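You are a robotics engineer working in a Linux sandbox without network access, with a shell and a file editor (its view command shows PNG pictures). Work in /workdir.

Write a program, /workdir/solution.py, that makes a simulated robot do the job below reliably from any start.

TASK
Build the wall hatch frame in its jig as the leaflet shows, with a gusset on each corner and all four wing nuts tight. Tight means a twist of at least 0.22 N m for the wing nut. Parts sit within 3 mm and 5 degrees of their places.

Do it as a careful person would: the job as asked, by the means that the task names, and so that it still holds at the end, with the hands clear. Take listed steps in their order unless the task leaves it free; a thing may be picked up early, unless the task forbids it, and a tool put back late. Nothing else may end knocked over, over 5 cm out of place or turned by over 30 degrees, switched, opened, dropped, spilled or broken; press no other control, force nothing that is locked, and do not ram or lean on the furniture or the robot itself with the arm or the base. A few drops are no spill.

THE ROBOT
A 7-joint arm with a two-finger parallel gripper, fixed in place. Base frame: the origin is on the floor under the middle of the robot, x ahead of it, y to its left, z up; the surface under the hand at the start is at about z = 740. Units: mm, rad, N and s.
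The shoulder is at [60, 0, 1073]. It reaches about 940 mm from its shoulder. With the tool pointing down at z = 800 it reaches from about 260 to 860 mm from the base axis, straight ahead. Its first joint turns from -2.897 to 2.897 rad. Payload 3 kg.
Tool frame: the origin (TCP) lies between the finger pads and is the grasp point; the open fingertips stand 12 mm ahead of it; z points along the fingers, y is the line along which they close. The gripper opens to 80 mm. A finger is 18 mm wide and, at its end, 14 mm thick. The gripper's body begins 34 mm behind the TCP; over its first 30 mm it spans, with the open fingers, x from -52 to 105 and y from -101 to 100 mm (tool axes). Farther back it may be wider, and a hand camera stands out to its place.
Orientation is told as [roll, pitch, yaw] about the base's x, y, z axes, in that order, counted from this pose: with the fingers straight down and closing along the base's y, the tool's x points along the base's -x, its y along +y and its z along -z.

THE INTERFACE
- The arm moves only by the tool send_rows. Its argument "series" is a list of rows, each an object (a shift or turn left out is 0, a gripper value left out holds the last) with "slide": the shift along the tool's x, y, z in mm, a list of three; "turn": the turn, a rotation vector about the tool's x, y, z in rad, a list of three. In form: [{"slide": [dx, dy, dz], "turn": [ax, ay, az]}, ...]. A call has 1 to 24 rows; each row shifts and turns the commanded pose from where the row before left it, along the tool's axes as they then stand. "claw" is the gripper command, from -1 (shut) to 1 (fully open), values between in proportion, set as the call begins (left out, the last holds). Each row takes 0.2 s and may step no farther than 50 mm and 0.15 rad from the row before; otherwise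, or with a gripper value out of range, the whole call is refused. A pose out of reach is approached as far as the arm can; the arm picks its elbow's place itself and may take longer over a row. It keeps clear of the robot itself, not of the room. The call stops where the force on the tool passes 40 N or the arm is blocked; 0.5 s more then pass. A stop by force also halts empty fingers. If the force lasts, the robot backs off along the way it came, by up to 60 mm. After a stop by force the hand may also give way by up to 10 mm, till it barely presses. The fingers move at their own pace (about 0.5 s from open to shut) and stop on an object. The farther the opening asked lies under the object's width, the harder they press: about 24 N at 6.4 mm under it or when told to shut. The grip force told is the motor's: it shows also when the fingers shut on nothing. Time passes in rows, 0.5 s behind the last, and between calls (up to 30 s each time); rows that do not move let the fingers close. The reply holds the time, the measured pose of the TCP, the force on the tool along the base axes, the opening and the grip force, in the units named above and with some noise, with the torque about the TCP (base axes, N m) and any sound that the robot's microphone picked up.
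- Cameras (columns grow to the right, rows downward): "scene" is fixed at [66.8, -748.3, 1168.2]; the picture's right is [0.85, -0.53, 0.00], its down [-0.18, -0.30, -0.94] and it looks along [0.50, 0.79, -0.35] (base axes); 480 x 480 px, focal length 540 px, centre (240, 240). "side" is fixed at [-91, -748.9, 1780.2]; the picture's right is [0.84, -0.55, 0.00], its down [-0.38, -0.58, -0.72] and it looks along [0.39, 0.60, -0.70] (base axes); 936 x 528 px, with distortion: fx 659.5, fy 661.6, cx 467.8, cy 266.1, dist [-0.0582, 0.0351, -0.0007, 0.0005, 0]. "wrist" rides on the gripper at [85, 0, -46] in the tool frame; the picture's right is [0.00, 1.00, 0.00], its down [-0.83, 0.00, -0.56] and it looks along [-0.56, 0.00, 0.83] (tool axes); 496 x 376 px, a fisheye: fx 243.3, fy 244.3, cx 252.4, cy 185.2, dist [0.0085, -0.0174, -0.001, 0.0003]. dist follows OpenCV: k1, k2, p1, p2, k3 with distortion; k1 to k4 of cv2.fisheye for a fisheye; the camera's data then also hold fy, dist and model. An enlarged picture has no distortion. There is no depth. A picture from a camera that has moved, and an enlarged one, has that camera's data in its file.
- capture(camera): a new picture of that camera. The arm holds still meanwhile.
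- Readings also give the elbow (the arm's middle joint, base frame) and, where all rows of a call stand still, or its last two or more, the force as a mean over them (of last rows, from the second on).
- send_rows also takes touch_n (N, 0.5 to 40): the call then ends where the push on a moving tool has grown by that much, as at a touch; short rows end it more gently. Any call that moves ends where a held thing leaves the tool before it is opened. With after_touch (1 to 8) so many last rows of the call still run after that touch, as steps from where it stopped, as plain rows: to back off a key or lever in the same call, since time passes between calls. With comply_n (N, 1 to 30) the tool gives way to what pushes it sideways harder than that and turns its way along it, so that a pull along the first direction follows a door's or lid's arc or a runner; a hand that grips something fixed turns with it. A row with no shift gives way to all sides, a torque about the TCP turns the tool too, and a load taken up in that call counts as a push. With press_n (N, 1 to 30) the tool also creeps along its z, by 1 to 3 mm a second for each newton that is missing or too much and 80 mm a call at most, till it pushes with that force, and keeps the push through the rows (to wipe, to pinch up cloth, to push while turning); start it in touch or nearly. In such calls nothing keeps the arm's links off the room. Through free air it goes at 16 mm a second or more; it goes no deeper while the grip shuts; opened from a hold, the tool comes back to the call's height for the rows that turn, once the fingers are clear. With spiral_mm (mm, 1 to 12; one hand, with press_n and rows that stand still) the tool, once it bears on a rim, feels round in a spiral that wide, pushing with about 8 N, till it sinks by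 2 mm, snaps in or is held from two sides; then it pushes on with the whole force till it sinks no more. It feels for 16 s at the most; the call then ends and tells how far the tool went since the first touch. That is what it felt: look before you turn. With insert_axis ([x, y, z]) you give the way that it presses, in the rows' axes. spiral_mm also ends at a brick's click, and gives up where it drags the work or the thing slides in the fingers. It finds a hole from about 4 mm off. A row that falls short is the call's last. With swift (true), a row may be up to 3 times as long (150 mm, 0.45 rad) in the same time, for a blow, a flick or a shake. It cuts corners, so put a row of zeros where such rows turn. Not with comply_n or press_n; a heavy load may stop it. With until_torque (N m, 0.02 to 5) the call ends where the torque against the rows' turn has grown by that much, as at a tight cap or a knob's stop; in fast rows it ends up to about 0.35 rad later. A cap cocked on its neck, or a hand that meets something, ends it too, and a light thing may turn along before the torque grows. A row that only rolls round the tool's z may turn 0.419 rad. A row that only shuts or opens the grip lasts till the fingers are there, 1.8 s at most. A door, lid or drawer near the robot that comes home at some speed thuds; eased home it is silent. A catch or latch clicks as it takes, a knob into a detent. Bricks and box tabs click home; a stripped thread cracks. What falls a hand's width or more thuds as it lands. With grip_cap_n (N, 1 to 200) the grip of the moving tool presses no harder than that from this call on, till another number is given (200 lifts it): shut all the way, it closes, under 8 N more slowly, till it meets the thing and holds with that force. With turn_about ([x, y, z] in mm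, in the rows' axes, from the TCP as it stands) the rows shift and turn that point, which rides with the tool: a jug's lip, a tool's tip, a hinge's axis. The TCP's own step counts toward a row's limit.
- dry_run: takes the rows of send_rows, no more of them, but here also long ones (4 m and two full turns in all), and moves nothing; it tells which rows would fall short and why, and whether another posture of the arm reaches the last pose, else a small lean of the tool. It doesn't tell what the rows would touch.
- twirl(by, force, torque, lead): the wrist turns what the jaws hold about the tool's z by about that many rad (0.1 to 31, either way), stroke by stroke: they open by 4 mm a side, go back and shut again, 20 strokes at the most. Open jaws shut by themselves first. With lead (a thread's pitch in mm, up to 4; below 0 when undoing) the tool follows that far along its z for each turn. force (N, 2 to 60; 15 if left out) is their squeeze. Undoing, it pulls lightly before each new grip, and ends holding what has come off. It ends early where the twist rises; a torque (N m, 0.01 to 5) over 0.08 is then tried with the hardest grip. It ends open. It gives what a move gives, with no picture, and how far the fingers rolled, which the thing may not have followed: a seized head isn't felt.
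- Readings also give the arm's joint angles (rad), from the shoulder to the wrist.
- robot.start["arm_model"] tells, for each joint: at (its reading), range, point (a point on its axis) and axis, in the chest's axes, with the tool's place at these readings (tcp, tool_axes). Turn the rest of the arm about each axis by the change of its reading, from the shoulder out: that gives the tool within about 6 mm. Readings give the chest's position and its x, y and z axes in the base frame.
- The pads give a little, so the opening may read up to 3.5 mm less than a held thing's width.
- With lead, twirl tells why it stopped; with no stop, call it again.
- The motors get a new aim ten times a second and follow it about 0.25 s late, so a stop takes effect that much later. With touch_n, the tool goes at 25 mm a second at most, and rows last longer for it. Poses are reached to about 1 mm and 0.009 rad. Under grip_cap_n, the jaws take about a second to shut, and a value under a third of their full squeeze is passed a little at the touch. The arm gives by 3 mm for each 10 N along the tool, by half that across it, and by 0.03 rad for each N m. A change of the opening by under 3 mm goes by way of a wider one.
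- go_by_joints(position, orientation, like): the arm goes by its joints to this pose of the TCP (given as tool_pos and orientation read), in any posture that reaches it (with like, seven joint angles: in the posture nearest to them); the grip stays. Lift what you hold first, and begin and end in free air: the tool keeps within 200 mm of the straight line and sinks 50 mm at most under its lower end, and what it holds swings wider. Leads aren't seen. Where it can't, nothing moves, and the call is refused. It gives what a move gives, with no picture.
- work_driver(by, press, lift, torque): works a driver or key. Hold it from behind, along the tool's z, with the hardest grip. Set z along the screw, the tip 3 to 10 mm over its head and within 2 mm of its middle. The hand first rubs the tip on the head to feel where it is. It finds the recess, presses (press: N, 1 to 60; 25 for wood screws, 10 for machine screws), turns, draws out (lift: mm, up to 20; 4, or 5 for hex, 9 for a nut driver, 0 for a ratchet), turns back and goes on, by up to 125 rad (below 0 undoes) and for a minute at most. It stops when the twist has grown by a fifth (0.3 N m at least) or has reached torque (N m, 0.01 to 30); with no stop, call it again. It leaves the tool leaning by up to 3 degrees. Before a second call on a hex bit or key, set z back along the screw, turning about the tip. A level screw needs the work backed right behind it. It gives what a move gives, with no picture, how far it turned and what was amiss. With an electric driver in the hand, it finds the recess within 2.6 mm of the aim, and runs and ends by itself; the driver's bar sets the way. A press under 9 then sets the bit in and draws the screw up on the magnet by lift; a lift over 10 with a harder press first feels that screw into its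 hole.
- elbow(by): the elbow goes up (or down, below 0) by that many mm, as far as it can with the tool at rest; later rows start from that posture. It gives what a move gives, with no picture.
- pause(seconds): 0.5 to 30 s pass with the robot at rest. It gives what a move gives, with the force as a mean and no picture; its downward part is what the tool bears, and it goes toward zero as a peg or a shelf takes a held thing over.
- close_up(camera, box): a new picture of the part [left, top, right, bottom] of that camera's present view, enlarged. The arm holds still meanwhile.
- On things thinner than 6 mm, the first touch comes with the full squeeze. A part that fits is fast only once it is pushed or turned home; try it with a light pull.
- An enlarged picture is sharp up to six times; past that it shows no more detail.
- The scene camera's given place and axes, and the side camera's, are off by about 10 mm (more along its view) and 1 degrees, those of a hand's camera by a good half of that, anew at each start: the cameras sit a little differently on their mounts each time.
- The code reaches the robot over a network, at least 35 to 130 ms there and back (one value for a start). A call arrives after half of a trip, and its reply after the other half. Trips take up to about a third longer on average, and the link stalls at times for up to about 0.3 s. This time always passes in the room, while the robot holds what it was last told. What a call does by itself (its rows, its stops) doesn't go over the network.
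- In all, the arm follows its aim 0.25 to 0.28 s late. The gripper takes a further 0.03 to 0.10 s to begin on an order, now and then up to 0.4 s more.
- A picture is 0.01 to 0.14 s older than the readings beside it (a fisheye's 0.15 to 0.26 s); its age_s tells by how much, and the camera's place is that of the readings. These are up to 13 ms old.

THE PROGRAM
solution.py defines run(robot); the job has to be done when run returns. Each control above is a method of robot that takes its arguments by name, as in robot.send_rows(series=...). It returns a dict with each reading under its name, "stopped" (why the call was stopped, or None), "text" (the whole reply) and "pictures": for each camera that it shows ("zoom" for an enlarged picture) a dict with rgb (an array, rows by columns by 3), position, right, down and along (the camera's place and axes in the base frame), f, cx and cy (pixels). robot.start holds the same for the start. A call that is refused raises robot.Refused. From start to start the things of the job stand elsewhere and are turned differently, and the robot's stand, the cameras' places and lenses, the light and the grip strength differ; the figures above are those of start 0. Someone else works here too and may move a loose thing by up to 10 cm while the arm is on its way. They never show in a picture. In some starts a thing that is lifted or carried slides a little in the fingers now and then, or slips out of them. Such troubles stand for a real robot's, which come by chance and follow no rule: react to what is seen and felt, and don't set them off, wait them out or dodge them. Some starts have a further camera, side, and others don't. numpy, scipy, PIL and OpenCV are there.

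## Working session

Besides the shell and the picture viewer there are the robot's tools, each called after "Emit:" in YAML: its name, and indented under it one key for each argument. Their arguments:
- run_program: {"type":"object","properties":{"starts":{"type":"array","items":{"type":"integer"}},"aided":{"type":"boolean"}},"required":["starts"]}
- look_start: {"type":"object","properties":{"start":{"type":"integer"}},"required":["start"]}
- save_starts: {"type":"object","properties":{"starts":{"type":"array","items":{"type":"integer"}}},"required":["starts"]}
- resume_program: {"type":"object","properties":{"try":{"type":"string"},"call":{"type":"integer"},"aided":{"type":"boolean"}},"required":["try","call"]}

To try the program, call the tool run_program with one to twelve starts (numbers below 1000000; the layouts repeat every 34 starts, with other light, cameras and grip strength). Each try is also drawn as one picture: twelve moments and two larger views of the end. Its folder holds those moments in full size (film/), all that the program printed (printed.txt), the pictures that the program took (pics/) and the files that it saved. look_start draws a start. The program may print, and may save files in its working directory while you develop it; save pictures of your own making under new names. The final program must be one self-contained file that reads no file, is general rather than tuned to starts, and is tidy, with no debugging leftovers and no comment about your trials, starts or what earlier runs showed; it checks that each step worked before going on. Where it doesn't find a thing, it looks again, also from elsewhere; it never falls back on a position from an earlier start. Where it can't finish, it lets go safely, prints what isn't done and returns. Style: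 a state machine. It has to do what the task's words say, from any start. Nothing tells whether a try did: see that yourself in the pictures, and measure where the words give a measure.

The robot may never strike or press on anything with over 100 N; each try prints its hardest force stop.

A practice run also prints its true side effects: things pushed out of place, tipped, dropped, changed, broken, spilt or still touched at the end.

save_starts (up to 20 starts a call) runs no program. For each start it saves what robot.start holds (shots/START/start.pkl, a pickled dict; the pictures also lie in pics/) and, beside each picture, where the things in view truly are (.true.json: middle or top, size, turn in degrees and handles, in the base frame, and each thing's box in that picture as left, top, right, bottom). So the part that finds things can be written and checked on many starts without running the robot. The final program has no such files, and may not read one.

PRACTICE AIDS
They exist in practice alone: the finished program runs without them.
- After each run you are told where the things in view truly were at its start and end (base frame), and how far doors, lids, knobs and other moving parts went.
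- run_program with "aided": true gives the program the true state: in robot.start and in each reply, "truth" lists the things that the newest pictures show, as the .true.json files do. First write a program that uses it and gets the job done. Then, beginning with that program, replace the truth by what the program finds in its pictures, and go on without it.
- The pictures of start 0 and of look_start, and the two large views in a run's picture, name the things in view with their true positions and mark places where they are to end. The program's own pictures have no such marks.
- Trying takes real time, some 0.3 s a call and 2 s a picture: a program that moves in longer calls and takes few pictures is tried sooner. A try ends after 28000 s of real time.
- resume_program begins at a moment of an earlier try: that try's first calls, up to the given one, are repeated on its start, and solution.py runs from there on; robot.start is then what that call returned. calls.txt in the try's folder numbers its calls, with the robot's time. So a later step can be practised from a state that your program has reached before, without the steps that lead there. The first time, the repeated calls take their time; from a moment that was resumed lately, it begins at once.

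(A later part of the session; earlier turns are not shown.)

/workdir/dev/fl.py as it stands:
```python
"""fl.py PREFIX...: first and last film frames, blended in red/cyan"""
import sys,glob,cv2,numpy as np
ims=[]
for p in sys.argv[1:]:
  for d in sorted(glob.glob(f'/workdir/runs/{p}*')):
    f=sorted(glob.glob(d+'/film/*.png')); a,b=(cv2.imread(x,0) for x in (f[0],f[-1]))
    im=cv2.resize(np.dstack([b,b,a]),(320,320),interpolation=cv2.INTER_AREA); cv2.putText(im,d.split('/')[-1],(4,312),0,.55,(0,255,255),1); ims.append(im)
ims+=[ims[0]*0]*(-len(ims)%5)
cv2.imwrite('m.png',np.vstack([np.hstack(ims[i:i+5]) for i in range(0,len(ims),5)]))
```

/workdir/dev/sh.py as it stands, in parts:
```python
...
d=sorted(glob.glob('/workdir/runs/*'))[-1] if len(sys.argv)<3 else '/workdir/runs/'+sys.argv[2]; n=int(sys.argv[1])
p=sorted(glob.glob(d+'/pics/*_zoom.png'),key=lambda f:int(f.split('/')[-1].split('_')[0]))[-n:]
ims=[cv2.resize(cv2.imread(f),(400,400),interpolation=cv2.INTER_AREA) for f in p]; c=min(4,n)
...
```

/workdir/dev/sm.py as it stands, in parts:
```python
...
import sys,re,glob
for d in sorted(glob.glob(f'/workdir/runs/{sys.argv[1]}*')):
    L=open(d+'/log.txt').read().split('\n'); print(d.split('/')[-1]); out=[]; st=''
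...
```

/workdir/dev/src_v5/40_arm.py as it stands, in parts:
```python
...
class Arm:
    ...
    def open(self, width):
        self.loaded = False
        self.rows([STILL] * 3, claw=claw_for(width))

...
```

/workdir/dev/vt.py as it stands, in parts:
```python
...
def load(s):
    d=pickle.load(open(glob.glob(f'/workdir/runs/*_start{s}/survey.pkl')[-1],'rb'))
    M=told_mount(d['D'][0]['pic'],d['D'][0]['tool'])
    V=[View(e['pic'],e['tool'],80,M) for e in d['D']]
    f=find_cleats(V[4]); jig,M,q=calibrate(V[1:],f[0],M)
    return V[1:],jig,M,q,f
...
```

Emit:
run_program:
  starts: [340,344,350,352,354,355,356,361,362,364,365,370]

```text
start 340: the program ran to its end; ended at 1456 s after 738 calls; force stops 0; side effects: none; picture: runs/040_start340/film.png
truly, at the start (base frame, mm): notched rail middle [544.0, 304.0, 768.0], turned -4.0 degrees; drilled end stud middle [595.0, 405.0, 759.0], turned 0.0 degrees; grooved inner stud middle [584.0, -96.0, 759.0], turned 168.0 degrees; notched rail middle [608.0, 358.0, 768.0], turned 179.0 degrees; drilled end stud middle [681.0, 512.0, 759.0], turned 48.0 degrees; grooved inner stud middle [597.0, -167.0, 759.0], turned -3.0 degrees; short blocking piece middle [428.0, -152.0, 753.0], turned -35.0 degrees; short blocking piece middle [554.0, -302.0, 753.0], turned 1.0 degrees; short blocking piece middle [725.0, -229.0, 753.0], turned 90.0 degrees; short blocking piece middle [512.0, -234.0, 753.0], turned 55.0 degrees; short blocking piece middle [652.0, -224.0, 753.0], turned -11.0 degrees; corner gusset middle [431.0, 239.0, 746.0], turned 83.0 degrees; corner gusset middle [375.0, 424.0, 746.0], turned -21.0 degrees; corner gusset middle [419.0, 90.0, 746.0], turned -98.0 degrees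; corner gusset middle [384.0, -7.0, 746.0], turned -92.0 degrees; wing nut middle [513.0, 500.0, 749.0], turned 22.0 degrees
truly, at the end (base frame, mm): notched rail middle [671.0, 95.0, 781.0], turned 90.0 degrees; drilled end stud middle [580.0, 226.0, 771.0], turned 180.0 degrees; grooved inner stud middle [580.0, 52.0, 771.0], turned 0.0 degrees; notched rail middle [489.0, 95.0, 781.0], turned -90.0 degrees; drilled end stud middle [580.0, -36.0, 771.0], turned 0.0 degrees; grooved inner stud middle [580.0, 138.0, 771.0], turned -180.0 degrees; short blocking piece middle [546.0, 182.0, 777.0], turned 90.0 degrees; short blocking piece middle [546.0, 8.0, 777.0], turned 90.0 degrees; short blocking piece middle [614.0, 8.0, 777.0], turned -90.0 degrees; short blocking piece middle [580.0, 95.0, 777.0], turned 90.0 degrees; short blocking piece middle [614.0, 182.0, 777.0], turned 90.0 degrees; corner gusset middle [655.0, -20.0, 796.0], turned 89.0 degrees; corner gusset middle [656.0, 210.0, 796.0], turned -179.0 degrees; corner gusset middle [504.0, -20.0, 796.0], turned 0.0 degrees; corner gusset middle [505.0, 210.0, 796.0], turned -90.0 degrees; wing nut middle [489.0, -36.0, 811.0], turned 15.0 degrees
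bring: the part has slipped out of the fingers
set_down: the part has slipped out of the fingers

start 344: the program ran to its end; ended at 1899 s after 889 calls; force stops 0; side effects: none; picture: runs/040_start344/film.png
truly, at the start (base frame, mm): notched rail middle [425.0, 543.0, 768.0], turned 47.0 degrees; drilled end stud middle [354.0, 653.0, 759.0], turned 45.0 degrees; grooved inner stud middle [662.0, 242.0, 759.0], turned 44.0 degrees; notched rail middle [377.0, 589.0, 768.0], turned 52.0 degrees; drilled end stud middle [332.0, 701.0, 759.0], turned 52.0 degrees; grooved inner stud middle [858.0, 303.0, 759.0], turned 63.0 degrees; short blocking piece middle [533.0, 195.0, 753.0], turned -124.0 degrees; short blocking piece middle [724.0, 201.0, 753.0], turned 54.0 degrees; short blocking piece middle [666.0, 112.0, 753.0], turned -169.0 degrees; short blocking piece middle [794.0, 141.0, 753.0], turned 68.0 degrees; short blocking piece middle [899.0, 195.0, 753.0], turned 29.0 degrees; corner gusset middle [402.0, 348.0, 746.0], turned -32.0 degrees; corner gusset middle [303.0, 368.0, 746.0], turned -170.0 degrees; corner gusset middle [466.0, 273.0, 746.0], turned -117.0 degrees; corner gusset middle [741.0, 70.0, 746.0], turned 145.0 degrees; wing nut middle [190.0, 521.0, 749.0], turned 175.0 degrees
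truly, at the end (base frame, mm): notched rail middle [619.0, 470.0, 781.0], turned -45.0 degrees; drilled end stud middle [463.0, 499.0, 771.0], turned -135.0 degrees; grooved inner stud middle [586.0, 375.0, 771.0], turned 45.0 degrees; notched rail middle [491.0, 342.0, 781.0], turned -45.0 degrees; drilled end stud middle [647.0, 314.0, 771.0], turned 45.0 degrees; grooved inner stud middle [525.0, 437.0, 771.0], turned -135.0 degrees; short blocking piece middle [556.0, 407.0, 777.0], turned 135.0 degrees; short blocking piece middle [518.0, 492.0, 777.0], turned 135.0 degrees; short blocking piece middle [641.0, 369.0, 777.0], turned 135.0 degrees; short blocking piece middle [470.0, 445.0, 777.0], turned -45.0 degrees; short blocking piece middle [592.0, 321.0, 777.0], turned -45.0 degrees; corner gusset middle [421.0, 435.0, 796.0], turned -44.0 degrees; corner gusset middle [689.0, 378.0, 796.0], turned 135.0 degrees; corner gusset middle [583.0, 272.0, 796.0], turned 45.0 degrees; corner gusset middle [527.0, 542.0, 796.0], turned -137.0 degrees; wing nut middle [711.0, 377.0, 811.0], turned -130.0 degrees
bring: the part has slipped out of the fingers
grasp: the fingers did not get the gusset as meant

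start 350: the program ran to its end; ended at 1365 s after 693 calls; force stops 0; side effects: none; picture: runs/040_start350/film.png
truly, at the start (base frame, mm): notched rail middle [505.0, 198.0, 768.0], turned 5.0 degrees; drilled end stud middle [629.0, 299.0, 759.0], turned -5.0 degrees; grooved inner stud middle [590.0, -198.0, 759.0], turned 7.0 degrees; notched rail middle [537.0, 253.0, 768.0], turned -1.0 degrees; drilled end stud middle [648.0, 372.0, 759.0], turned 3.0 degrees; grooved inner stud middle [810.0, -194.0, 759.0], turned 156.0 degrees; short blocking piece middle [394.0, -377.0, 753.0], turned 134.0 degrees; short blocking piece middle [535.0, -301.0, 753.0], turned -80.0 degrees; short blocking piece middle [720.0, -308.0, 753.0], turned -151.0 degrees; short blocking piece middle [500.0, -373.0, 753.0], turned 12.0 degrees; short blocking piece middle [816.0, -337.0, 753.0], turned -14.0 degrees; corner gusset middle [397.0, 119.0, 746.0], turned 157.0 degrees; corner gusset middle [425.0, 38.0, 746.0], turned -100.0 degrees; corner gusset middle [385.0, -54.0, 746.0], turned -106.0 degrees; corner gusset middle [423.0, -182.0, 746.0], turned -168.0 degrees; wing nut middle [432.0, 305.0, 749.0], turned -116.0 degrees
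truly, at the end (base frame, mm): notched rail middle [671.0, -5.0, 781.0], turned -90.0 degrees; drilled end stud middle [580.0, 126.0, 771.0], turned 180.0 degrees; grooved inner stud middle [580.0, 38.0, 771.0], turned 180.0 degrees; notched rail middle [489.0, -5.0, 781.0], turned -90.0 degrees; drilled end stud middle [580.0, -136.0, 771.0], turned 0.0 degrees; grooved inner stud middle [580.0, -49.0, 771.0], turned 0.0 degrees; short blocking piece middle [580.0, -5.0, 777.0], turned 90.0 degrees; short blocking piece middle [546.0, 82.0, 777.0], turned 90.0 degrees; short blocking piece middle [613.0, -92.0, 777.0], turned 90.0 degrees; short blocking piece middle [614.0, 82.0, 777.0], turned 90.0 degrees; short blocking piece middle [545.0, -92.0, 777.0], turned -90.0 degrees; corner gusset middle [655.0, -120.0, 796.0], turned 90.0 degrees; corner gusset middle [504.0, -120.0, 796.0], turned 1.0 degrees; corner gusset middle [656.0, 110.0, 796.0], turned 180.0 degrees; corner gusset middle [505.0, 111.0, 796.0], turned -89.0 degrees; wing nut middle [671.0, 125.0, 811.0], turned -146.0 degrees
grasp: the fingers did not get the inner stud as meant
grasp: the fingers did not get the inner stud as meant

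start 352: the program ran to its end; ended at 1426 s after 587 calls; force stops 0; side effects: none; picture: runs/040_start352/film.png
truly, at the start (base frame, mm): notched rail middle [241.0, 590.0, 768.0], turned 49.0 degrees; drilled end stud middle [180.0, 675.0, 759.0], turned 43.0 degrees; grooved inner stud middle [555.0, 310.0, 759.0], turned 45.0 degrees; notched rail middle [261.0, 692.0, 768.0], turned 46.0 degrees; drilled end stud middle [170.0, 780.0, 759.0], turned 45.0 degrees; grooved inner stud middle [582.0, 271.0, 759.0], turned 44.0 degrees; short blocking piece middle [563.0, 193.0, 753.0], turned -125.0 degrees; short blocking piece middle [442.0, 159.0, 753.0], turned 146.0 degrees; short blocking piece middle [631.0, 140.0, 753.0], turned -56.0 degrees; short blocking piece middle [545.0, 98.0, 753.0], turned -123.0 degrees; short blocking piece middle [660.0, 271.0, 753.0], turned 40.0 degrees; corner gusset middle [129.0, 427.0, 746.0], turned -138.0 degrees; corner gusset middle [251.0, 356.0, 746.0], turned -59.0 degrees; corner gusset middle [283.0, 286.0, 746.0], turned -45.0 degrees; corner gusset middle [361.0, 238.0, 746.0], turned 97.0 degrees; wing nut middle [51.0, 500.0, 749.0], turned 21.0 degrees
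truly, at the end (base frame, mm): notched rail middle [442.0, 505.0, 780.0], turned -45.0 degrees; drilled end stud middle [286.0, 533.0, 771.0], turned -135.0 degrees; grooved inner stud middle [555.0, 310.0, 759.0], turned 45.0 degrees; notched rail middle [314.0, 378.0, 780.0], turned 135.0 degrees; drilled end stud middle [179.0, 742.0, 749.0], turned 45.0 degrees; grooved inner stud middle [582.0, 271.0, 759.0], turned 44.0 degrees; short blocking piece middle [563.0, 193.0, 753.0], turned -125.0 degrees; short blocking piece middle [442.0, 159.0, 753.0], turned 146.0 degrees; short blocking piece middle [631.0, 140.0, 753.0], turned -56.0 degrees; short blocking piece middle [545.0, 98.0, 753.0], turned -123.0 degrees; short blocking piece middle [660.0, 271.0, 753.0], turned 40.0 degrees; corner gusset middle [129.0, 427.0, 746.0], turned -138.0 degrees; corner gusset middle [251.0, 356.0, 746.0], turned -58.0 degrees; corner gusset middle [283.0, 286.0, 746.0], turned -45.0 degrees; corner gusset middle [361.0, 238.0, 746.0], turned 97.0 degrees; wing nut middle [51.0, 500.0, 749.0], turned 21.0 degrees
bring: the part has slipped out of the fingers
bring: the part has slipped out of the fingers
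bring: the part has slipped out of the fingers
bring: the part has slipped out of the fingers
Not done: 1 x end stud.
Not done: 2 x inner stud.
Not done: 5 x block.
Not done: 4 x gusset.
Not done: 4 x wing nut.

start 354: the program ran to its end; ended at 1425 s after 707 calls; force stops 0; side effects: none; picture: runs/040_start354/film.png
truly, at the start (base frame, mm): notched rail middle [580.0, 296.0, 768.0], turned 0.0 degrees; drilled end stud middle [581.0, 414.0, 759.0], turned -3.0 degrees; grooved inner stud middle [614.0, -123.0, 759.0], turned 2.0 degrees; notched rail middle [633.0, 346.0, 768.0], turned 3.0 degrees; drilled end stud middle [640.0, 459.0, 759.0], turned 0.0 degrees; grooved inner stud middle [629.0, -167.0, 759.0], turned 4.0 degrees; short blocking piece middle [476.0, -204.0, 753.0], turned 35.0 degrees; short blocking piece middle [592.0, -211.0, 753.0], turned -3.0 degrees; short blocking piece middle [758.0, -228.0, 753.0], turned 30.0 degrees; short blocking piece middle [783.0, -8.0, 753.0], turned 97.0 degrees; short blocking piece middle [676.0, -264.0, 753.0], turned 61.0 degrees; corner gusset middle [429.0, 356.0, 746.0], turned 171.0 degrees; corner gusset middle [448.0, 134.0, 746.0], turned -84.0 degrees; corner gusset middle [442.0, 48.0, 746.0], turned -88.0 degrees; corner gusset middle [467.0, -63.0, 746.0], turned -81.0 degrees; wing nut middle [481.0, 235.0, 749.0], turned -173.0 degrees
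truly, at the end (base frame, mm): notched rail middle [539.0, 95.0, 781.0], turned 90.0 degrees; drilled end stud middle [630.0, 226.0, 771.0], turned 180.0 degrees; grooved inner stud middle [630.0, 139.0, 771.0], turned 180.0 degrees; notched rail middle [720.0, 95.0, 781.0], turned 90.0 degrees; drilled end stud middle [629.0, -35.0, 771.0], turned 0.0 degrees; grooved inner stud middle [630.0, 52.0, 771.0], turned 0.0 degrees; short blocking piece middle [630.0, 96.0, 777.0], turned 90.0 degrees; short blocking piece middle [663.0, 8.0, 777.0], turned 90.0 degrees; short blocking piece middle [664.0, 182.0, 777.0], turned 90.0 degrees; short blocking piece middle [595.0, 9.0, 777.0], turned 90.0 degrees; short blocking piece middle [596.0, 183.0, 777.0], turned -90.0 degrees; corner gusset middle [706.0, 210.0, 796.0], turned 180.0 degrees; corner gusset middle [554.0, -20.0, 796.0], turned 0.0 degrees; corner gusset middle [705.0, -20.0, 796.0], turned 89.0 degrees; corner gusset middle [555.0, 210.0, 796.0], turned -91.0 degrees; wing nut middle [540.0, 226.0, 811.0], turned -123.0 degrees
grasp: the fingers did not get the wing nut as meant

start 355: the program ran to its end; ended at 1216 s after 655 calls; force stops 0; side effects: hf gusset0 on the floor; picture: runs/040_start355/film.png
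truly, at the start (base frame, mm): notched rail middle [341.0, 533.0, 768.0], turned 49.0 degrees; drilled end stud middle [363.0, 715.0, 759.0], turned 37.0 degrees; grooved inner stud middle [665.0, 310.0, 759.0], turned 56.0 degrees; notched rail middle [282.0, 545.0, 768.0], turned 47.0 degrees; drilled end stud middle [282.0, 728.0, 759.0], turned 44.0 degrees; grooved inner stud middle [677.0, 235.0, 759.0], turned 45.0 degrees; short blocking piece middle [550.0, 126.0, 753.0], turned -45.0 degrees; short blocking piece middle [673.0, 103.0, 753.0], turned 38.0 degrees; short blocking piece middle [725.0, 192.0, 753.0], turned 149.0 degrees; short blocking piece middle [768.0, 76.0, 753.0], turned 155.0 degrees; short blocking piece middle [578.0, 153.0, 753.0], turned 140.0 degrees; corner gusset middle [157.0, 568.0, 746.0], turned 46.0 degrees; corner gusset middle [290.0, 342.0, 746.0], turned -20.0 degrees; corner gusset middle [389.0, 287.0, 746.0], turned -113.0 degrees; corner gusset middle [455.0, 215.0, 746.0], turned 72.0 degrees; wing nut middle [251.0, 757.0, 749.0], turned -126.0 degrees
truly, at the end (base frame, mm): notched rail middle [548.0, 471.0, 780.0], turned -45.0 degrees; drilled end stud middle [392.0, 499.0, 771.0], turned -135.0 degrees; grooved inner stud middle [454.0, 437.0, 771.0], turned -135.0 degrees; notched rail middle [420.0, 343.0, 780.0], turned -45.0 degrees; drilled end stud middle [577.0, 314.0, 771.0], turned 45.0 degrees; grooved inner stud middle [515.0, 377.0, 771.0], turned 45.0 degrees; short blocking piece middle [399.0, 444.0, 777.0], turned 135.0 degrees; short blocking piece middle [484.0, 407.0, 777.0], turned -45.0 degrees; short blocking piece middle [447.0, 493.0, 777.0], turned -45.0 degrees; short blocking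 piece middle [522.0, 322.0, 777.0], turned 135.0 degrees; short blocking piece middle [571.0, 369.0, 777.0], turned 135.0 degrees; corner gusset middle [307.0, 683.0, 6.0], turned -56.0 degrees; corner gusset middle [349.0, 435.0, 796.0], turned -45.0 degrees; corner gusset middle [387.0, 288.0, 746.0], turned -113.0 degrees; corner gusset middle [457.0, 542.0, 796.0], turned -135.0 degrees; wing nut middle [251.0, 757.0, 749.0], turned -126.0 degrees
bring: the part has slipped out of the fingers
grasp: the fingers did not get the gusset as meant
grasp: the fingers did not get the gusset as meant
grasp: the fingers did not get the gusset as meant
grasp: the fingers did not get the gusset as meant
Not done: 2 x gusset.
Not done: 4 x wing nut.

start 356: the program ran to its end; ended at 1233 s after 615 calls; force stops 0; side effects: none; picture: runs/040_start356/film.png
truly, at the start (base frame, mm): notched rail middle [572.0, 306.0, 768.0], turned -1.0 degrees; drilled end stud middle [631.0, 393.0, 759.0], turned 0.0 degrees; grooved inner stud middle [735.0, -217.0, 759.0], turned -173.0 degrees; notched rail middle [576.0, 346.0, 768.0], turned -1.0 degrees; drilled end stud middle [663.0, 466.0, 759.0], turned -15.0 degrees; grooved inner stud middle [677.0, -105.0, 759.0], turned -148.0 degrees; short blocking piece middle [496.0, -151.0, 753.0], turned 83.0 degrees; short blocking piece middle [394.0, -282.0, 753.0], turned 130.0 degrees; short blocking piece middle [794.0, -298.0, 753.0], turned -162.0 degrees; short blocking piece middle [524.0, -277.0, 753.0], turned 179.0 degrees; short blocking piece middle [688.0, -287.0, 753.0], turned 11.0 degrees; corner gusset middle [391.0, 241.0, 746.0], turned 166.0 degrees; corner gusset middle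 [417.0, 150.0, 746.0], turned -34.0 degrees; corner gusset middle [431.0, 63.0, 746.0], turned 100.0 degrees; corner gusset middle [398.0, -93.0, 746.0], turned 162.0 degrees; wing nut middle [455.0, 408.0, 749.0], turned 151.0 degrees
truly, at the end (base frame, mm): notched rail middle [670.0, 95.0, 781.0], turned -90.0 degrees; drilled end stud middle [580.0, 226.0, 771.0], turned 180.0 degrees; grooved inner stud middle [580.0, 51.0, 771.0], turned 0.0 degrees; notched rail middle [489.0, 95.0, 781.0], turned 90.0 degrees; drilled end stud middle [579.0, -36.0, 771.0], turned 0.0 degrees; grooved inner stud middle [580.0, 138.0, 771.0], turned 180.0 degrees; short blocking piece middle [614.0, 181.0, 777.0], turned 90.0 degrees; short blocking piece middle [614.0, 8.0, 777.0], turned -90.0 degrees; short blocking piece middle [546.0, 182.0, 777.0], turned -90.0 degrees; short blocking piece middle [580.0, 94.0, 777.0], turned -90.0 degrees; short blocking piece middle [545.0, 8.0, 777.0], turned 90.0 degrees; corner gusset middle [655.0, 210.0, 796.0], turned -179.0 degrees; corner gusset middle [505.0, 210.0, 796.0], turned -90.0 degrees; corner gusset middle [504.0, -21.0, 796.0], turned 0.0 degrees; corner gusset middle [655.0, -20.0, 796.0], turned 89.0 degrees; wing nut middle [671.0, 225.0, 811.0], turned -144.0 degrees

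start 361: the program ran to its end; ended at 1314 s after 656 calls; force stops 0; side effects: none; picture: runs/040_start361/film.png
truly, at the start (base frame, mm): notched rail middle [340.0, 588.0, 768.0], turned 49.0 degrees; drilled end stud middle [238.0, 676.0, 759.0], turned 44.0 degrees; grooved inner stud middle [600.0, 244.0, 759.0], turned 174.0 degrees; notched rail middle [325.0, 669.0, 768.0], turned 55.0 degrees; drilled end stud middle [190.0, 699.0, 759.0], turned 50.0 degrees; grooved inner stud middle [542.0, 570.0, 759.0], turned -43.0 degrees; short blocking piece middle [521.0, 105.0, 753.0], turned 2.0 degrees; short blocking piece middle [890.0, 287.0, 753.0], turned 87.0 degrees; short blocking piece middle [793.0, 317.0, 753.0], turned 126.0 degrees; short blocking piece middle [714.0, 286.0, 753.0], turned 159.0 degrees; short blocking piece middle [694.0, 384.0, 753.0], turned 66.0 degrees; corner gusset middle [226.0, 383.0, 746.0], turned -45.0 degrees; corner gusset middle [301.0, 340.0, 746.0], turned -36.0 degrees; corner gusset middle [351.0, 288.0, 746.0], turned -46.0 degrees; corner gusset middle [427.0, 199.0, 746.0], turned -147.0 degrees; wing nut middle [122.0, 495.0, 749.0], turned 99.0 degrees
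truly, at the end (base frame, mm): notched rail middle [513.0, 506.0, 781.0], turned 135.0 degrees; drilled end stud middle [357.0, 534.0, 771.0], turned -135.0 degrees; grooved inner stud middle [419.0, 473.0, 771.0], turned -135.0 degrees; notched rail middle [385.0, 378.0, 781.0], turned 135.0 degrees; drilled end stud middle [541.0, 349.0, 771.0], turned 45.0 degrees; grooved inner stud middle [480.0, 411.0, 771.0], turned 45.0 degrees; short blocking piece middle [450.0, 442.0, 777.0], turned 135.0 degrees; short blocking piece middle [486.0, 356.0, 777.0], turned -45.0 degrees; short blocking piece middle [364.0, 480.0, 777.0], turned -44.0 degrees; short blocking piece middle [412.0, 527.0, 777.0], turned -45.0 degrees; short blocking piece middle [535.0, 404.0, 777.0], turned 134.0 degrees; corner gusset middle [314.0, 471.0, 796.0], turned -45.0 degrees; corner gusset middle [583.0, 413.0, 796.0], turned 133.0 degrees; corner gusset middle [477.0, 307.0, 796.0], turned 44.0 degrees; corner gusset middle [422.0, 577.0, 796.0], turned -134.0 degrees; wing nut middle [293.0, 470.0, 811.0], turned 79.0 degrees

start 362: the program ran to its end; ended at 1406 s after 691 calls; force stops 0; side effects: none; picture: runs/040_start362/film.png
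truly, at the start (base frame, mm): notched rail middle [342.0, 514.0, 768.0], turned 41.0 degrees; drilled end stud middle [277.0, 619.0, 759.0], turned 45.0 degrees; grooved inner stud middle [560.0, 473.0, 759.0], turned -39.0 degrees; notched rail middle [275.0, 554.0, 768.0], turned 46.0 degrees; drilled end stud middle [137.0, 684.0, 755.0], turned 156.0 degrees; grooved inner stud middle [708.0, 256.0, 759.0], turned 50.0 degrees; short blocking piece middle [584.0, 152.0, 753.0], turned -133.0 degrees; short blocking piece middle [702.0, 94.0, 753.0], turned -29.0 degrees; short blocking piece middle [606.0, 250.0, 753.0], turned -116.0 degrees; short blocking piece middle [679.0, 348.0, 753.0], turned -55.0 degrees; short blocking piece middle [783.0, 206.0, 753.0], turned 65.0 degrees; corner gusset middle [211.0, 368.0, 746.0], turned -31.0 degrees; corner gusset middle [273.0, 289.0, 746.0], turned 23.0 degrees; corner gusset middle [331.0, 209.0, 746.0], turned -35.0 degrees; corner gusset middle [386.0, 161.0, 746.0], turned -130.0 degrees; wing nut middle [50.0, 477.0, 749.0], turned 15.0 degrees
truly, at the end (base frame, mm): notched rail middle [513.0, 435.0, 781.0], turned -45.0 degrees; drilled end stud middle [357.0, 464.0, 771.0], turned -135.0 degrees; grooved inner stud middle [480.0, 341.0, 771.0], turned 45.0 degrees; notched rail middle [385.0, 307.0, 781.0], turned -45.0 degrees; drilled end stud middle [541.0, 278.0, 771.0], turned 45.0 degrees; grooved inner stud middle [418.0, 402.0, 771.0], turned -135.0 degrees; short blocking piece middle [449.0, 372.0, 777.0], turned 135.0 degrees; short blocking piece middle [411.0, 458.0, 777.0], turned 135.0 degrees; short blocking piece middle [363.0, 409.0, 777.0], turned -45.0 degrees; short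 blocking piece middle [534.0, 334.0, 777.0], turned 135.0 degrees; short blocking piece middle [486.0, 286.0, 777.0], turned 134.0 degrees; corner gusset middle [422.0, 506.0, 796.0], turned -135.0 degrees; corner gusset middle [583.0, 343.0, 796.0], turned 135.0 degrees; corner gusset middle [478.0, 235.0, 796.0], turned 43.0 degrees; corner gusset middle [314.0, 399.0, 796.0], turned -46.0 degrees; wing nut middle [605.0, 342.0, 811.0], turned -161.0 degrees

start 364: the program ran to its end; ended at 1329 s after 643 calls; force stops 0; side effects: none; picture: runs/040_start364/film.png
truly, at the start (base frame, mm): notched rail middle [280.0, 612.0, 768.0], turned 43.0 degrees; drilled end stud middle [249.0, 747.0, 759.0], turned 56.0 degrees; grooved inner stud middle [582.0, 378.0, 759.0], turned 40.0 degrees; notched rail middle [251.0, 648.0, 768.0], turned 47.0 degrees; drilled end stud middle [260.0, 853.0, 759.0], turned 42.0 degrees; grooved inner stud middle [616.0, 292.0, 759.0], turned 45.0 degrees; short blocking piece middle [566.0, 191.0, 753.0], turned 45.0 degrees; short blocking piece middle [786.0, 496.0, 753.0], turned 66.0 degrees; short blocking piece middle [710.0, 259.0, 753.0], turned 102.0 degrees; short blocking piece middle [617.0, 156.0, 753.0], turned 134.0 degrees; short blocking piece middle [591.0, 79.0, 753.0], turned -179.0 degrees; corner gusset middle [234.0, 477.0, 746.0], turned -45.0 degrees; corner gusset middle [306.0, 406.0, 746.0], turned -127.0 degrees; corner gusset middle [368.0, 340.0, 746.0], turned -69.0 degrees; corner gusset middle [471.0, 236.0, 746.0], turned -134.0 degrees; wing nut middle [119.0, 671.0, 749.0], turned -171.0 degrees
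truly, at the end (base frame, mm): notched rail middle [513.0, 576.0, 781.0], turned 135.0 degrees; drilled end stud middle [357.0, 605.0, 771.0], turned -135.0 degrees; grooved inner stud middle [480.0, 482.0, 771.0], turned 45.0 degrees; notched rail middle [385.0, 449.0, 781.0], turned 135.0 degrees; drilled end stud middle [541.0, 420.0, 771.0], turned 45.0 degrees; grooved inner stud middle [419.0, 544.0, 771.0], turned -135.0 degrees; short blocking piece middle [535.0, 475.0, 777.0], turned -45.0 degrees; short blocking piece middle [487.0, 427.0, 777.0], turned -45.0 degrees; short blocking piece middle [364.0, 550.0, 777.0], turned -45.0 degrees; short blocking piece middle [413.0, 598.0, 777.0], turned -45.0 degrees; short blocking piece middle [450.0, 513.0, 777.0], turned -46.0 degrees; corner gusset middle [315.0, 541.0, 796.0], turned -46.0 degrees; corner gusset middle [583.0, 484.0, 796.0], turned 134.0 degrees; corner gusset middle [476.0, 378.0, 796.0], turned 45.0 degrees; corner gusset middle [422.0, 647.0, 796.0], turned -134.0 degrees; wing nut middle [421.0, 669.0, 811.0], turned -107.0 degrees

start 365: the program ran to its end; ended at 1341 s after 668 calls; force stops 0; side effects: none; picture: runs/040_start365/film.png
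truly, at the start (base frame, mm): notched rail middle [524.0, 394.0, 768.0], turned 6.0 degrees; drilled end stud middle [625.0, 501.0, 759.0], turned -4.0 degrees; grooved inner stud middle [652.0, -7.0, 759.0], turned -9.0 degrees; notched rail middle [565.0, 452.0, 768.0], turned 1.0 degrees; drilled end stud middle [581.0, 593.0, 759.0], turned -1.0 degrees; grooved inner stud middle [568.0, -67.0, 759.0], turned 0.0 degrees; short blocking piece middle [382.0, -193.0, 753.0], turned 106.0 degrees; short blocking piece middle [460.0, -167.0, 753.0], turned -113.0 degrees; short blocking piece middle [778.0, -69.0, 753.0], turned -14.0 degrees; short blocking piece middle [768.0, -185.0, 753.0], turned -106.0 degrees; short blocking piece middle [641.0, -159.0, 753.0], turned -137.0 degrees; corner gusset middle [397.0, 314.0, 746.0], turned -103.0 degrees; corner gusset middle [378.0, 238.0, 746.0], turned -89.0 degrees; corner gusset middle [424.0, 148.0, 746.0], turned -16.0 degrees; corner gusset middle [368.0, 4.0, 746.0], turned 67.0 degrees; wing nut middle [473.0, 529.0, 749.0], turned -12.0 degrees
truly, at the end (base frame, mm): notched rail middle [671.0, 195.0, 781.0], turned 90.0 degrees; drilled end stud middle [580.0, 325.0, 771.0], turned 180.0 degrees; grooved inner stud middle [580.0, 151.0, 771.0], turned 0.0 degrees; notched rail middle [489.0, 195.0, 781.0], turned 90.0 degrees; drilled end stud middle [579.0, 64.0, 771.0], turned 0.0 degrees; grooved inner stud middle [581.0, 238.0, 771.0], turned 180.0 degrees; short blocking piece middle [546.0, 282.0, 777.0], turned 91.0 degrees; short blocking piece middle [614.0, 107.0, 777.0], turned -90.0 degrees; short blocking piece middle [614.0, 281.0, 777.0], turned 91.0 degrees; short blocking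 piece middle [581.0, 194.0, 777.0], turned -91.0 degrees; short blocking piece middle [545.0, 108.0, 777.0], turned 90.0 degrees; corner gusset middle [655.0, 79.0, 796.0], turned 89.0 degrees; corner gusset middle [505.0, 310.0, 796.0], turned -91.0 degrees; corner gusset middle [504.0, 80.0, 796.0], turned 0.0 degrees; corner gusset middle [656.0, 309.0, 796.0], turned -179.0 degrees; wing nut middle [670.0, 64.0, 811.0], turned 22.0 degrees

start 370: the program ran to its end; ended at 1384 s after 701 calls; force stops 0; side effects: none; picture: runs/040_start370/film.png
truly, at the start (base frame, mm): notched rail middle [218.0, 507.0, 768.0], turned 46.0 degrees; drilled end stud middle [224.0, 669.0, 759.0], turned 48.0 degrees; grooved inner stud middle [583.0, 273.0, 759.0], turned 45.0 degrees; notched rail middle [214.0, 572.0, 768.0], turned 40.0 degrees; drilled end stud middle [187.0, 690.0, 759.0], turned 45.0 degrees; grooved inner stud middle [606.0, 235.0, 759.0], turned 45.0 degrees; short blocking piece middle [494.0, 143.0, 753.0], turned -57.0 degrees; short blocking piece middle [555.0, 31.0, 753.0], turned 78.0 degrees; short blocking piece middle [611.0, 160.0, 753.0], turned 37.0 degrees; short blocking piece middle [829.0, 409.0, 753.0], turned 63.0 degrees; short blocking piece middle [755.0, 233.0, 753.0], turned 82.0 degrees; corner gusset middle [65.0, 551.0, 746.0], turned -140.0 degrees; corner gusset middle [242.0, 339.0, 746.0], turned -53.0 degrees; corner gusset middle [322.0, 227.0, 746.0], turned -32.0 degrees; corner gusset middle [477.0, 71.0, 746.0], turned -55.0 degrees; wing nut middle [76.0, 460.0, 749.0], turned 165.0 degrees
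truly, at the end (base frame, mm): notched rail middle [350.0, 343.0, 781.0], turned 135.0 degrees; drilled end stud middle [322.0, 499.0, 771.0], turned -135.0 degrees; grooved inner stud middle [384.0, 438.0, 771.0], turned -135.0 degrees; notched rail middle [478.0, 470.0, 781.0], turned 135.0 degrees; drilled end stud middle [506.0, 314.0, 771.0], turned 45.0 degrees; grooved inner stud middle [444.0, 376.0, 771.0], turned 45.0 degrees; short blocking piece middle [499.0, 369.0, 777.0], turned 135.0 degrees; short blocking piece middle [414.0, 407.0, 777.0], turned 135.0 degrees; short blocking piece middle [377.0, 493.0, 777.0], turned 135.0 degrees; short blocking piece middle [451.0, 321.0, 777.0], turned -45.0 degrees; short blocking piece middle [329.0, 445.0, 777.0], turned -45.0 degrees; corner gusset middle [385.0, 541.0, 796.0], turned -134.0 degrees; corner gusset middle [278.0, 435.0, 796.0], turned -45.0 degrees; corner gusset middle [441.0, 271.0, 796.0], turned 43.0 degrees; corner gusset middle [549.0, 379.0, 796.0], turned 136.0 degrees; wing nut middle [570.0, 378.0, 811.0], turned 45.0 degrees
```

```bash
cd /workdir/runs; ls 040_start355 | head; ls 040_start355/pics | wc -l; head -5 040_start355/calls.txt | cut -c1-300; cat 040_start355/printed.txt; ls 040_start355/pics | tail -4; cat 040_start355/pics/$(ls 040_start355/pics | grep json | tail -1) | head -c 900; cd ../dev; python3 fl.py 040
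```

```text
calls.txt
film
film.png
pics
printed.txt
solution.py
458
1 4.0 s send_rows
2 4.0 s close_up
3 9.4 s send_rows
4 10.8 s send_rows
5 10.8 s close_up
bring: the part has slipped out of the fingers
grasp: the fingers did not get the gusset as meant
grasp: the fingers did not get the gusset as meant
grasp: the fingers did not get the gusset as meant
grasp: the fingers did not get the gusset as meant
Not done: 2 x gusset.
Not done: 4 x wing nut.
706_zoom.json
706_zoom.png
708_zoom.json
708_zoom.png
{"position": [395.5, 321.9, 1042.9], "right": [-0.6933, 0.7206, 0.0004], "down": [0.6618, 0.6366, 0.396], "along": [0.2851, 0.2748, -0.9182], "f": 350.6, "cx": 248.8, "cy": 248.3, "age_s": 0.179}
```

View /workdir/runs/040_start355/film.png

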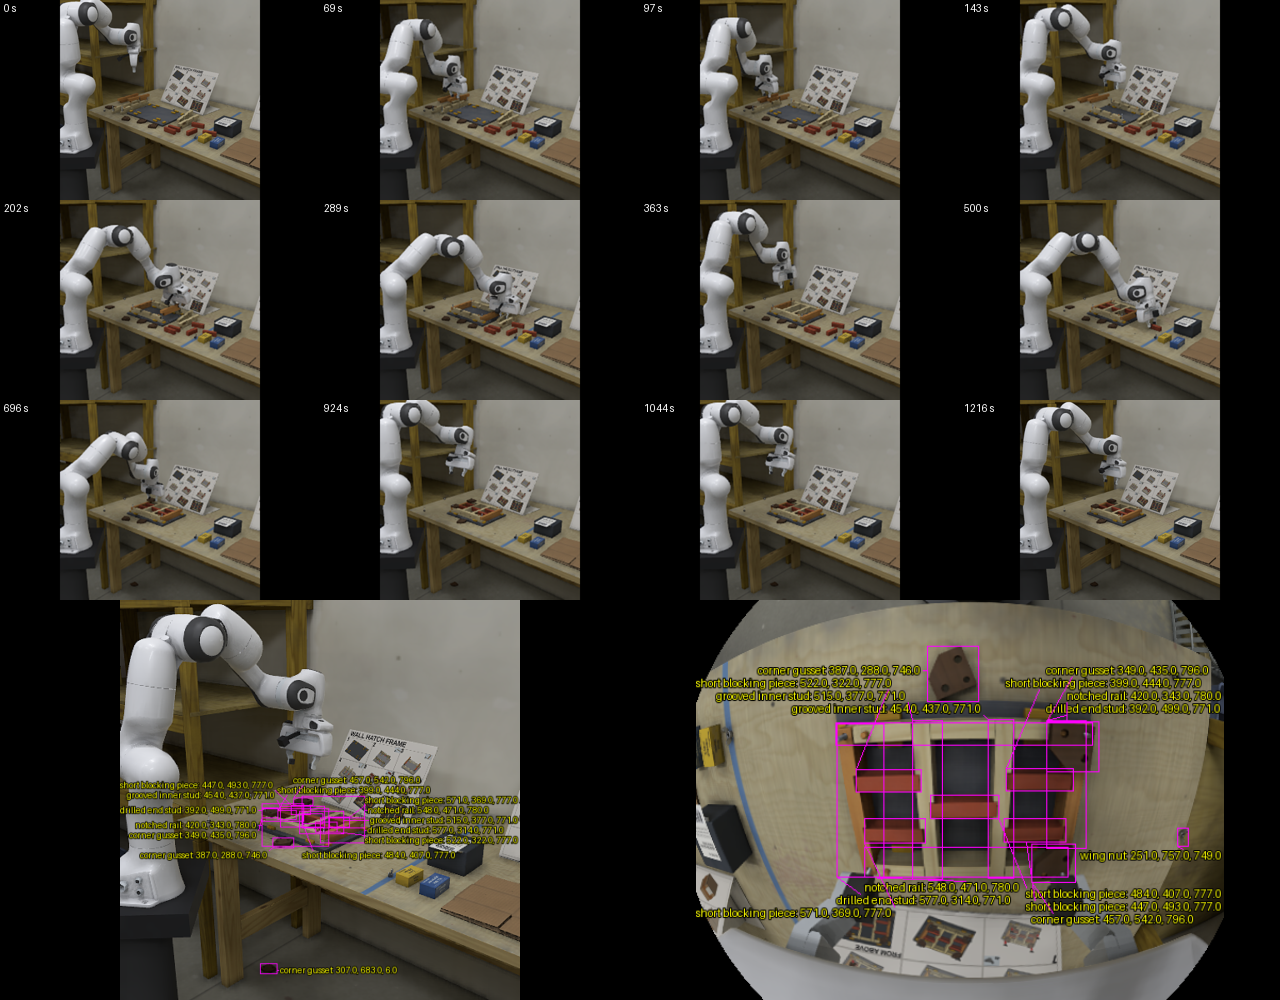

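View /workdir/runs/040_start352/film.png

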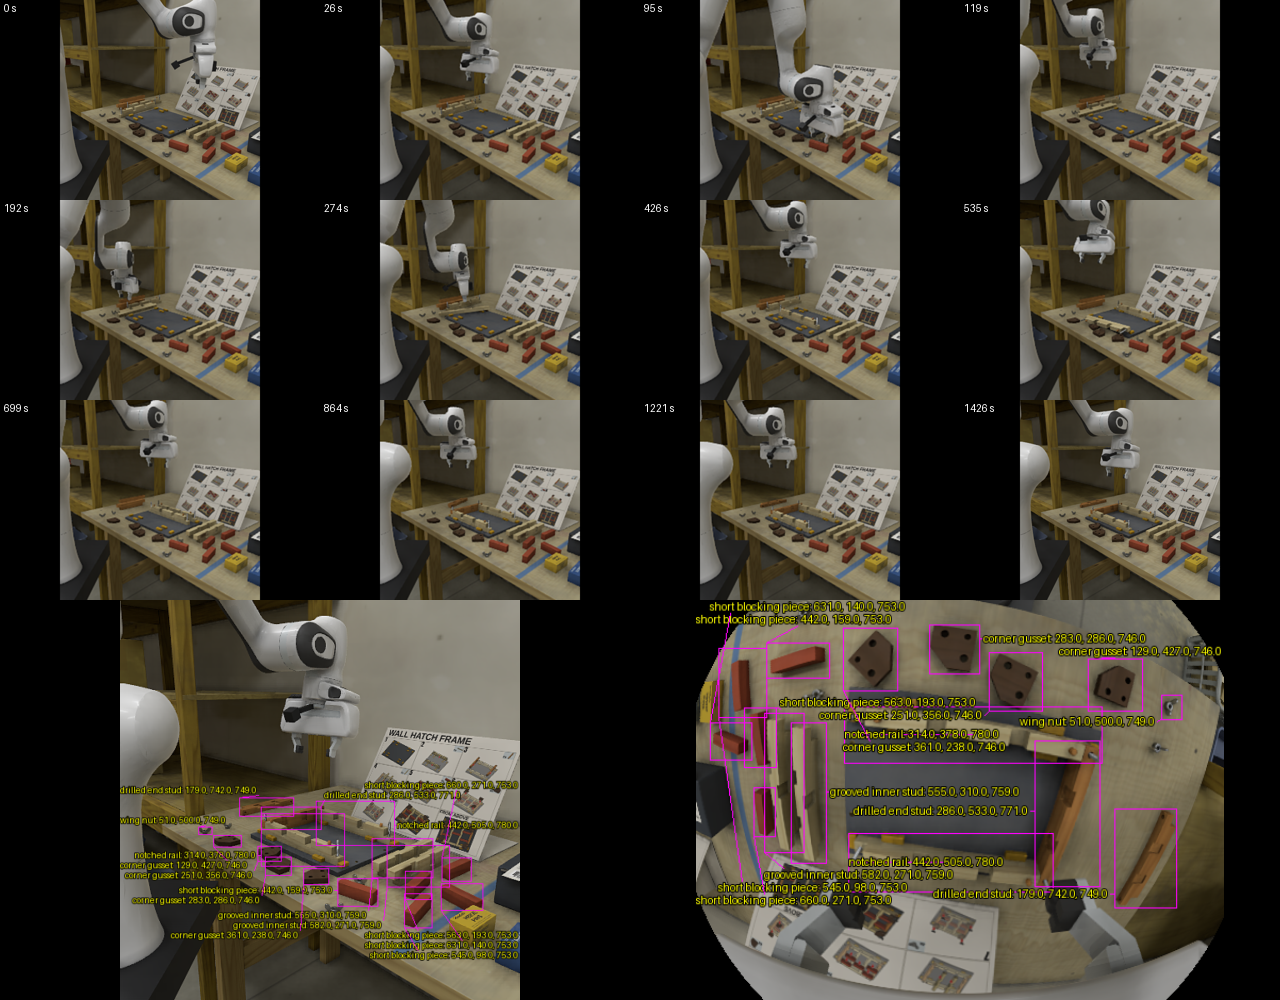

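```bash
cd /workdir/dev; cat > ps.py <<'E'
"""ps.py RUN from to [size]: sheet of the zoom pictures (close ones only unless 'all'), with call numbers"""
import sys,glob,json,cv2,numpy as np
d=f'/workdir/runs/{sys.argv[1]}'; a,b=int(sys.argv[2]),int(sys.argv[3]); S=int(sys.argv[4]) if len(sys.argv)>4 else 200
calls=[l.split() for l in open(d+'/calls.txt') if 'close_up' in l]
pics=sorted(glob.glob(d+'/pics/*_zoom.png'),key=lambda f:int(f.split('/')[-1].split('_')[0]))[-len(calls):]
ims=[];wide=0
for c,p in zip(calls,pics):
    j=json.load(open(p[:-4]+'.json'))
    if not a<=int(c[0])<=b: continue
    if 'all' not in sys.argv and j['position'][2]>960 and j['f']<360: continue
    im=cv2.resize(cv2.imread(p),(S,S),interpolation=cv2.INTER_AREA); im=cv2.convertScaleAbs(im,alpha=1.3)
    cv2.putText(im,f"{c[0]} {float(c[1]):.0f}s z{j['position'][2]:.0f}",(2,12),0,.42,(0,255,255),1); ims.append(im)
n=1600//S; ims+=[ims[0]*0]*(-len(ims)%n)
cv2.imwrite(sys.argv[5] if len(sys.argv)>5 and sys.argv[5].endswith('png') else 'm.png',np.vstack([np.hstack(ims[i:i+n]) for i in range(0,len(ims),n)]))
E
cp m.png m_fl.png; python3 ps.py 040_start355 340 655 200 m1.png; python3 ps.py 040_start352 28 587 160 m2.png
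```

```text
(no output)
```

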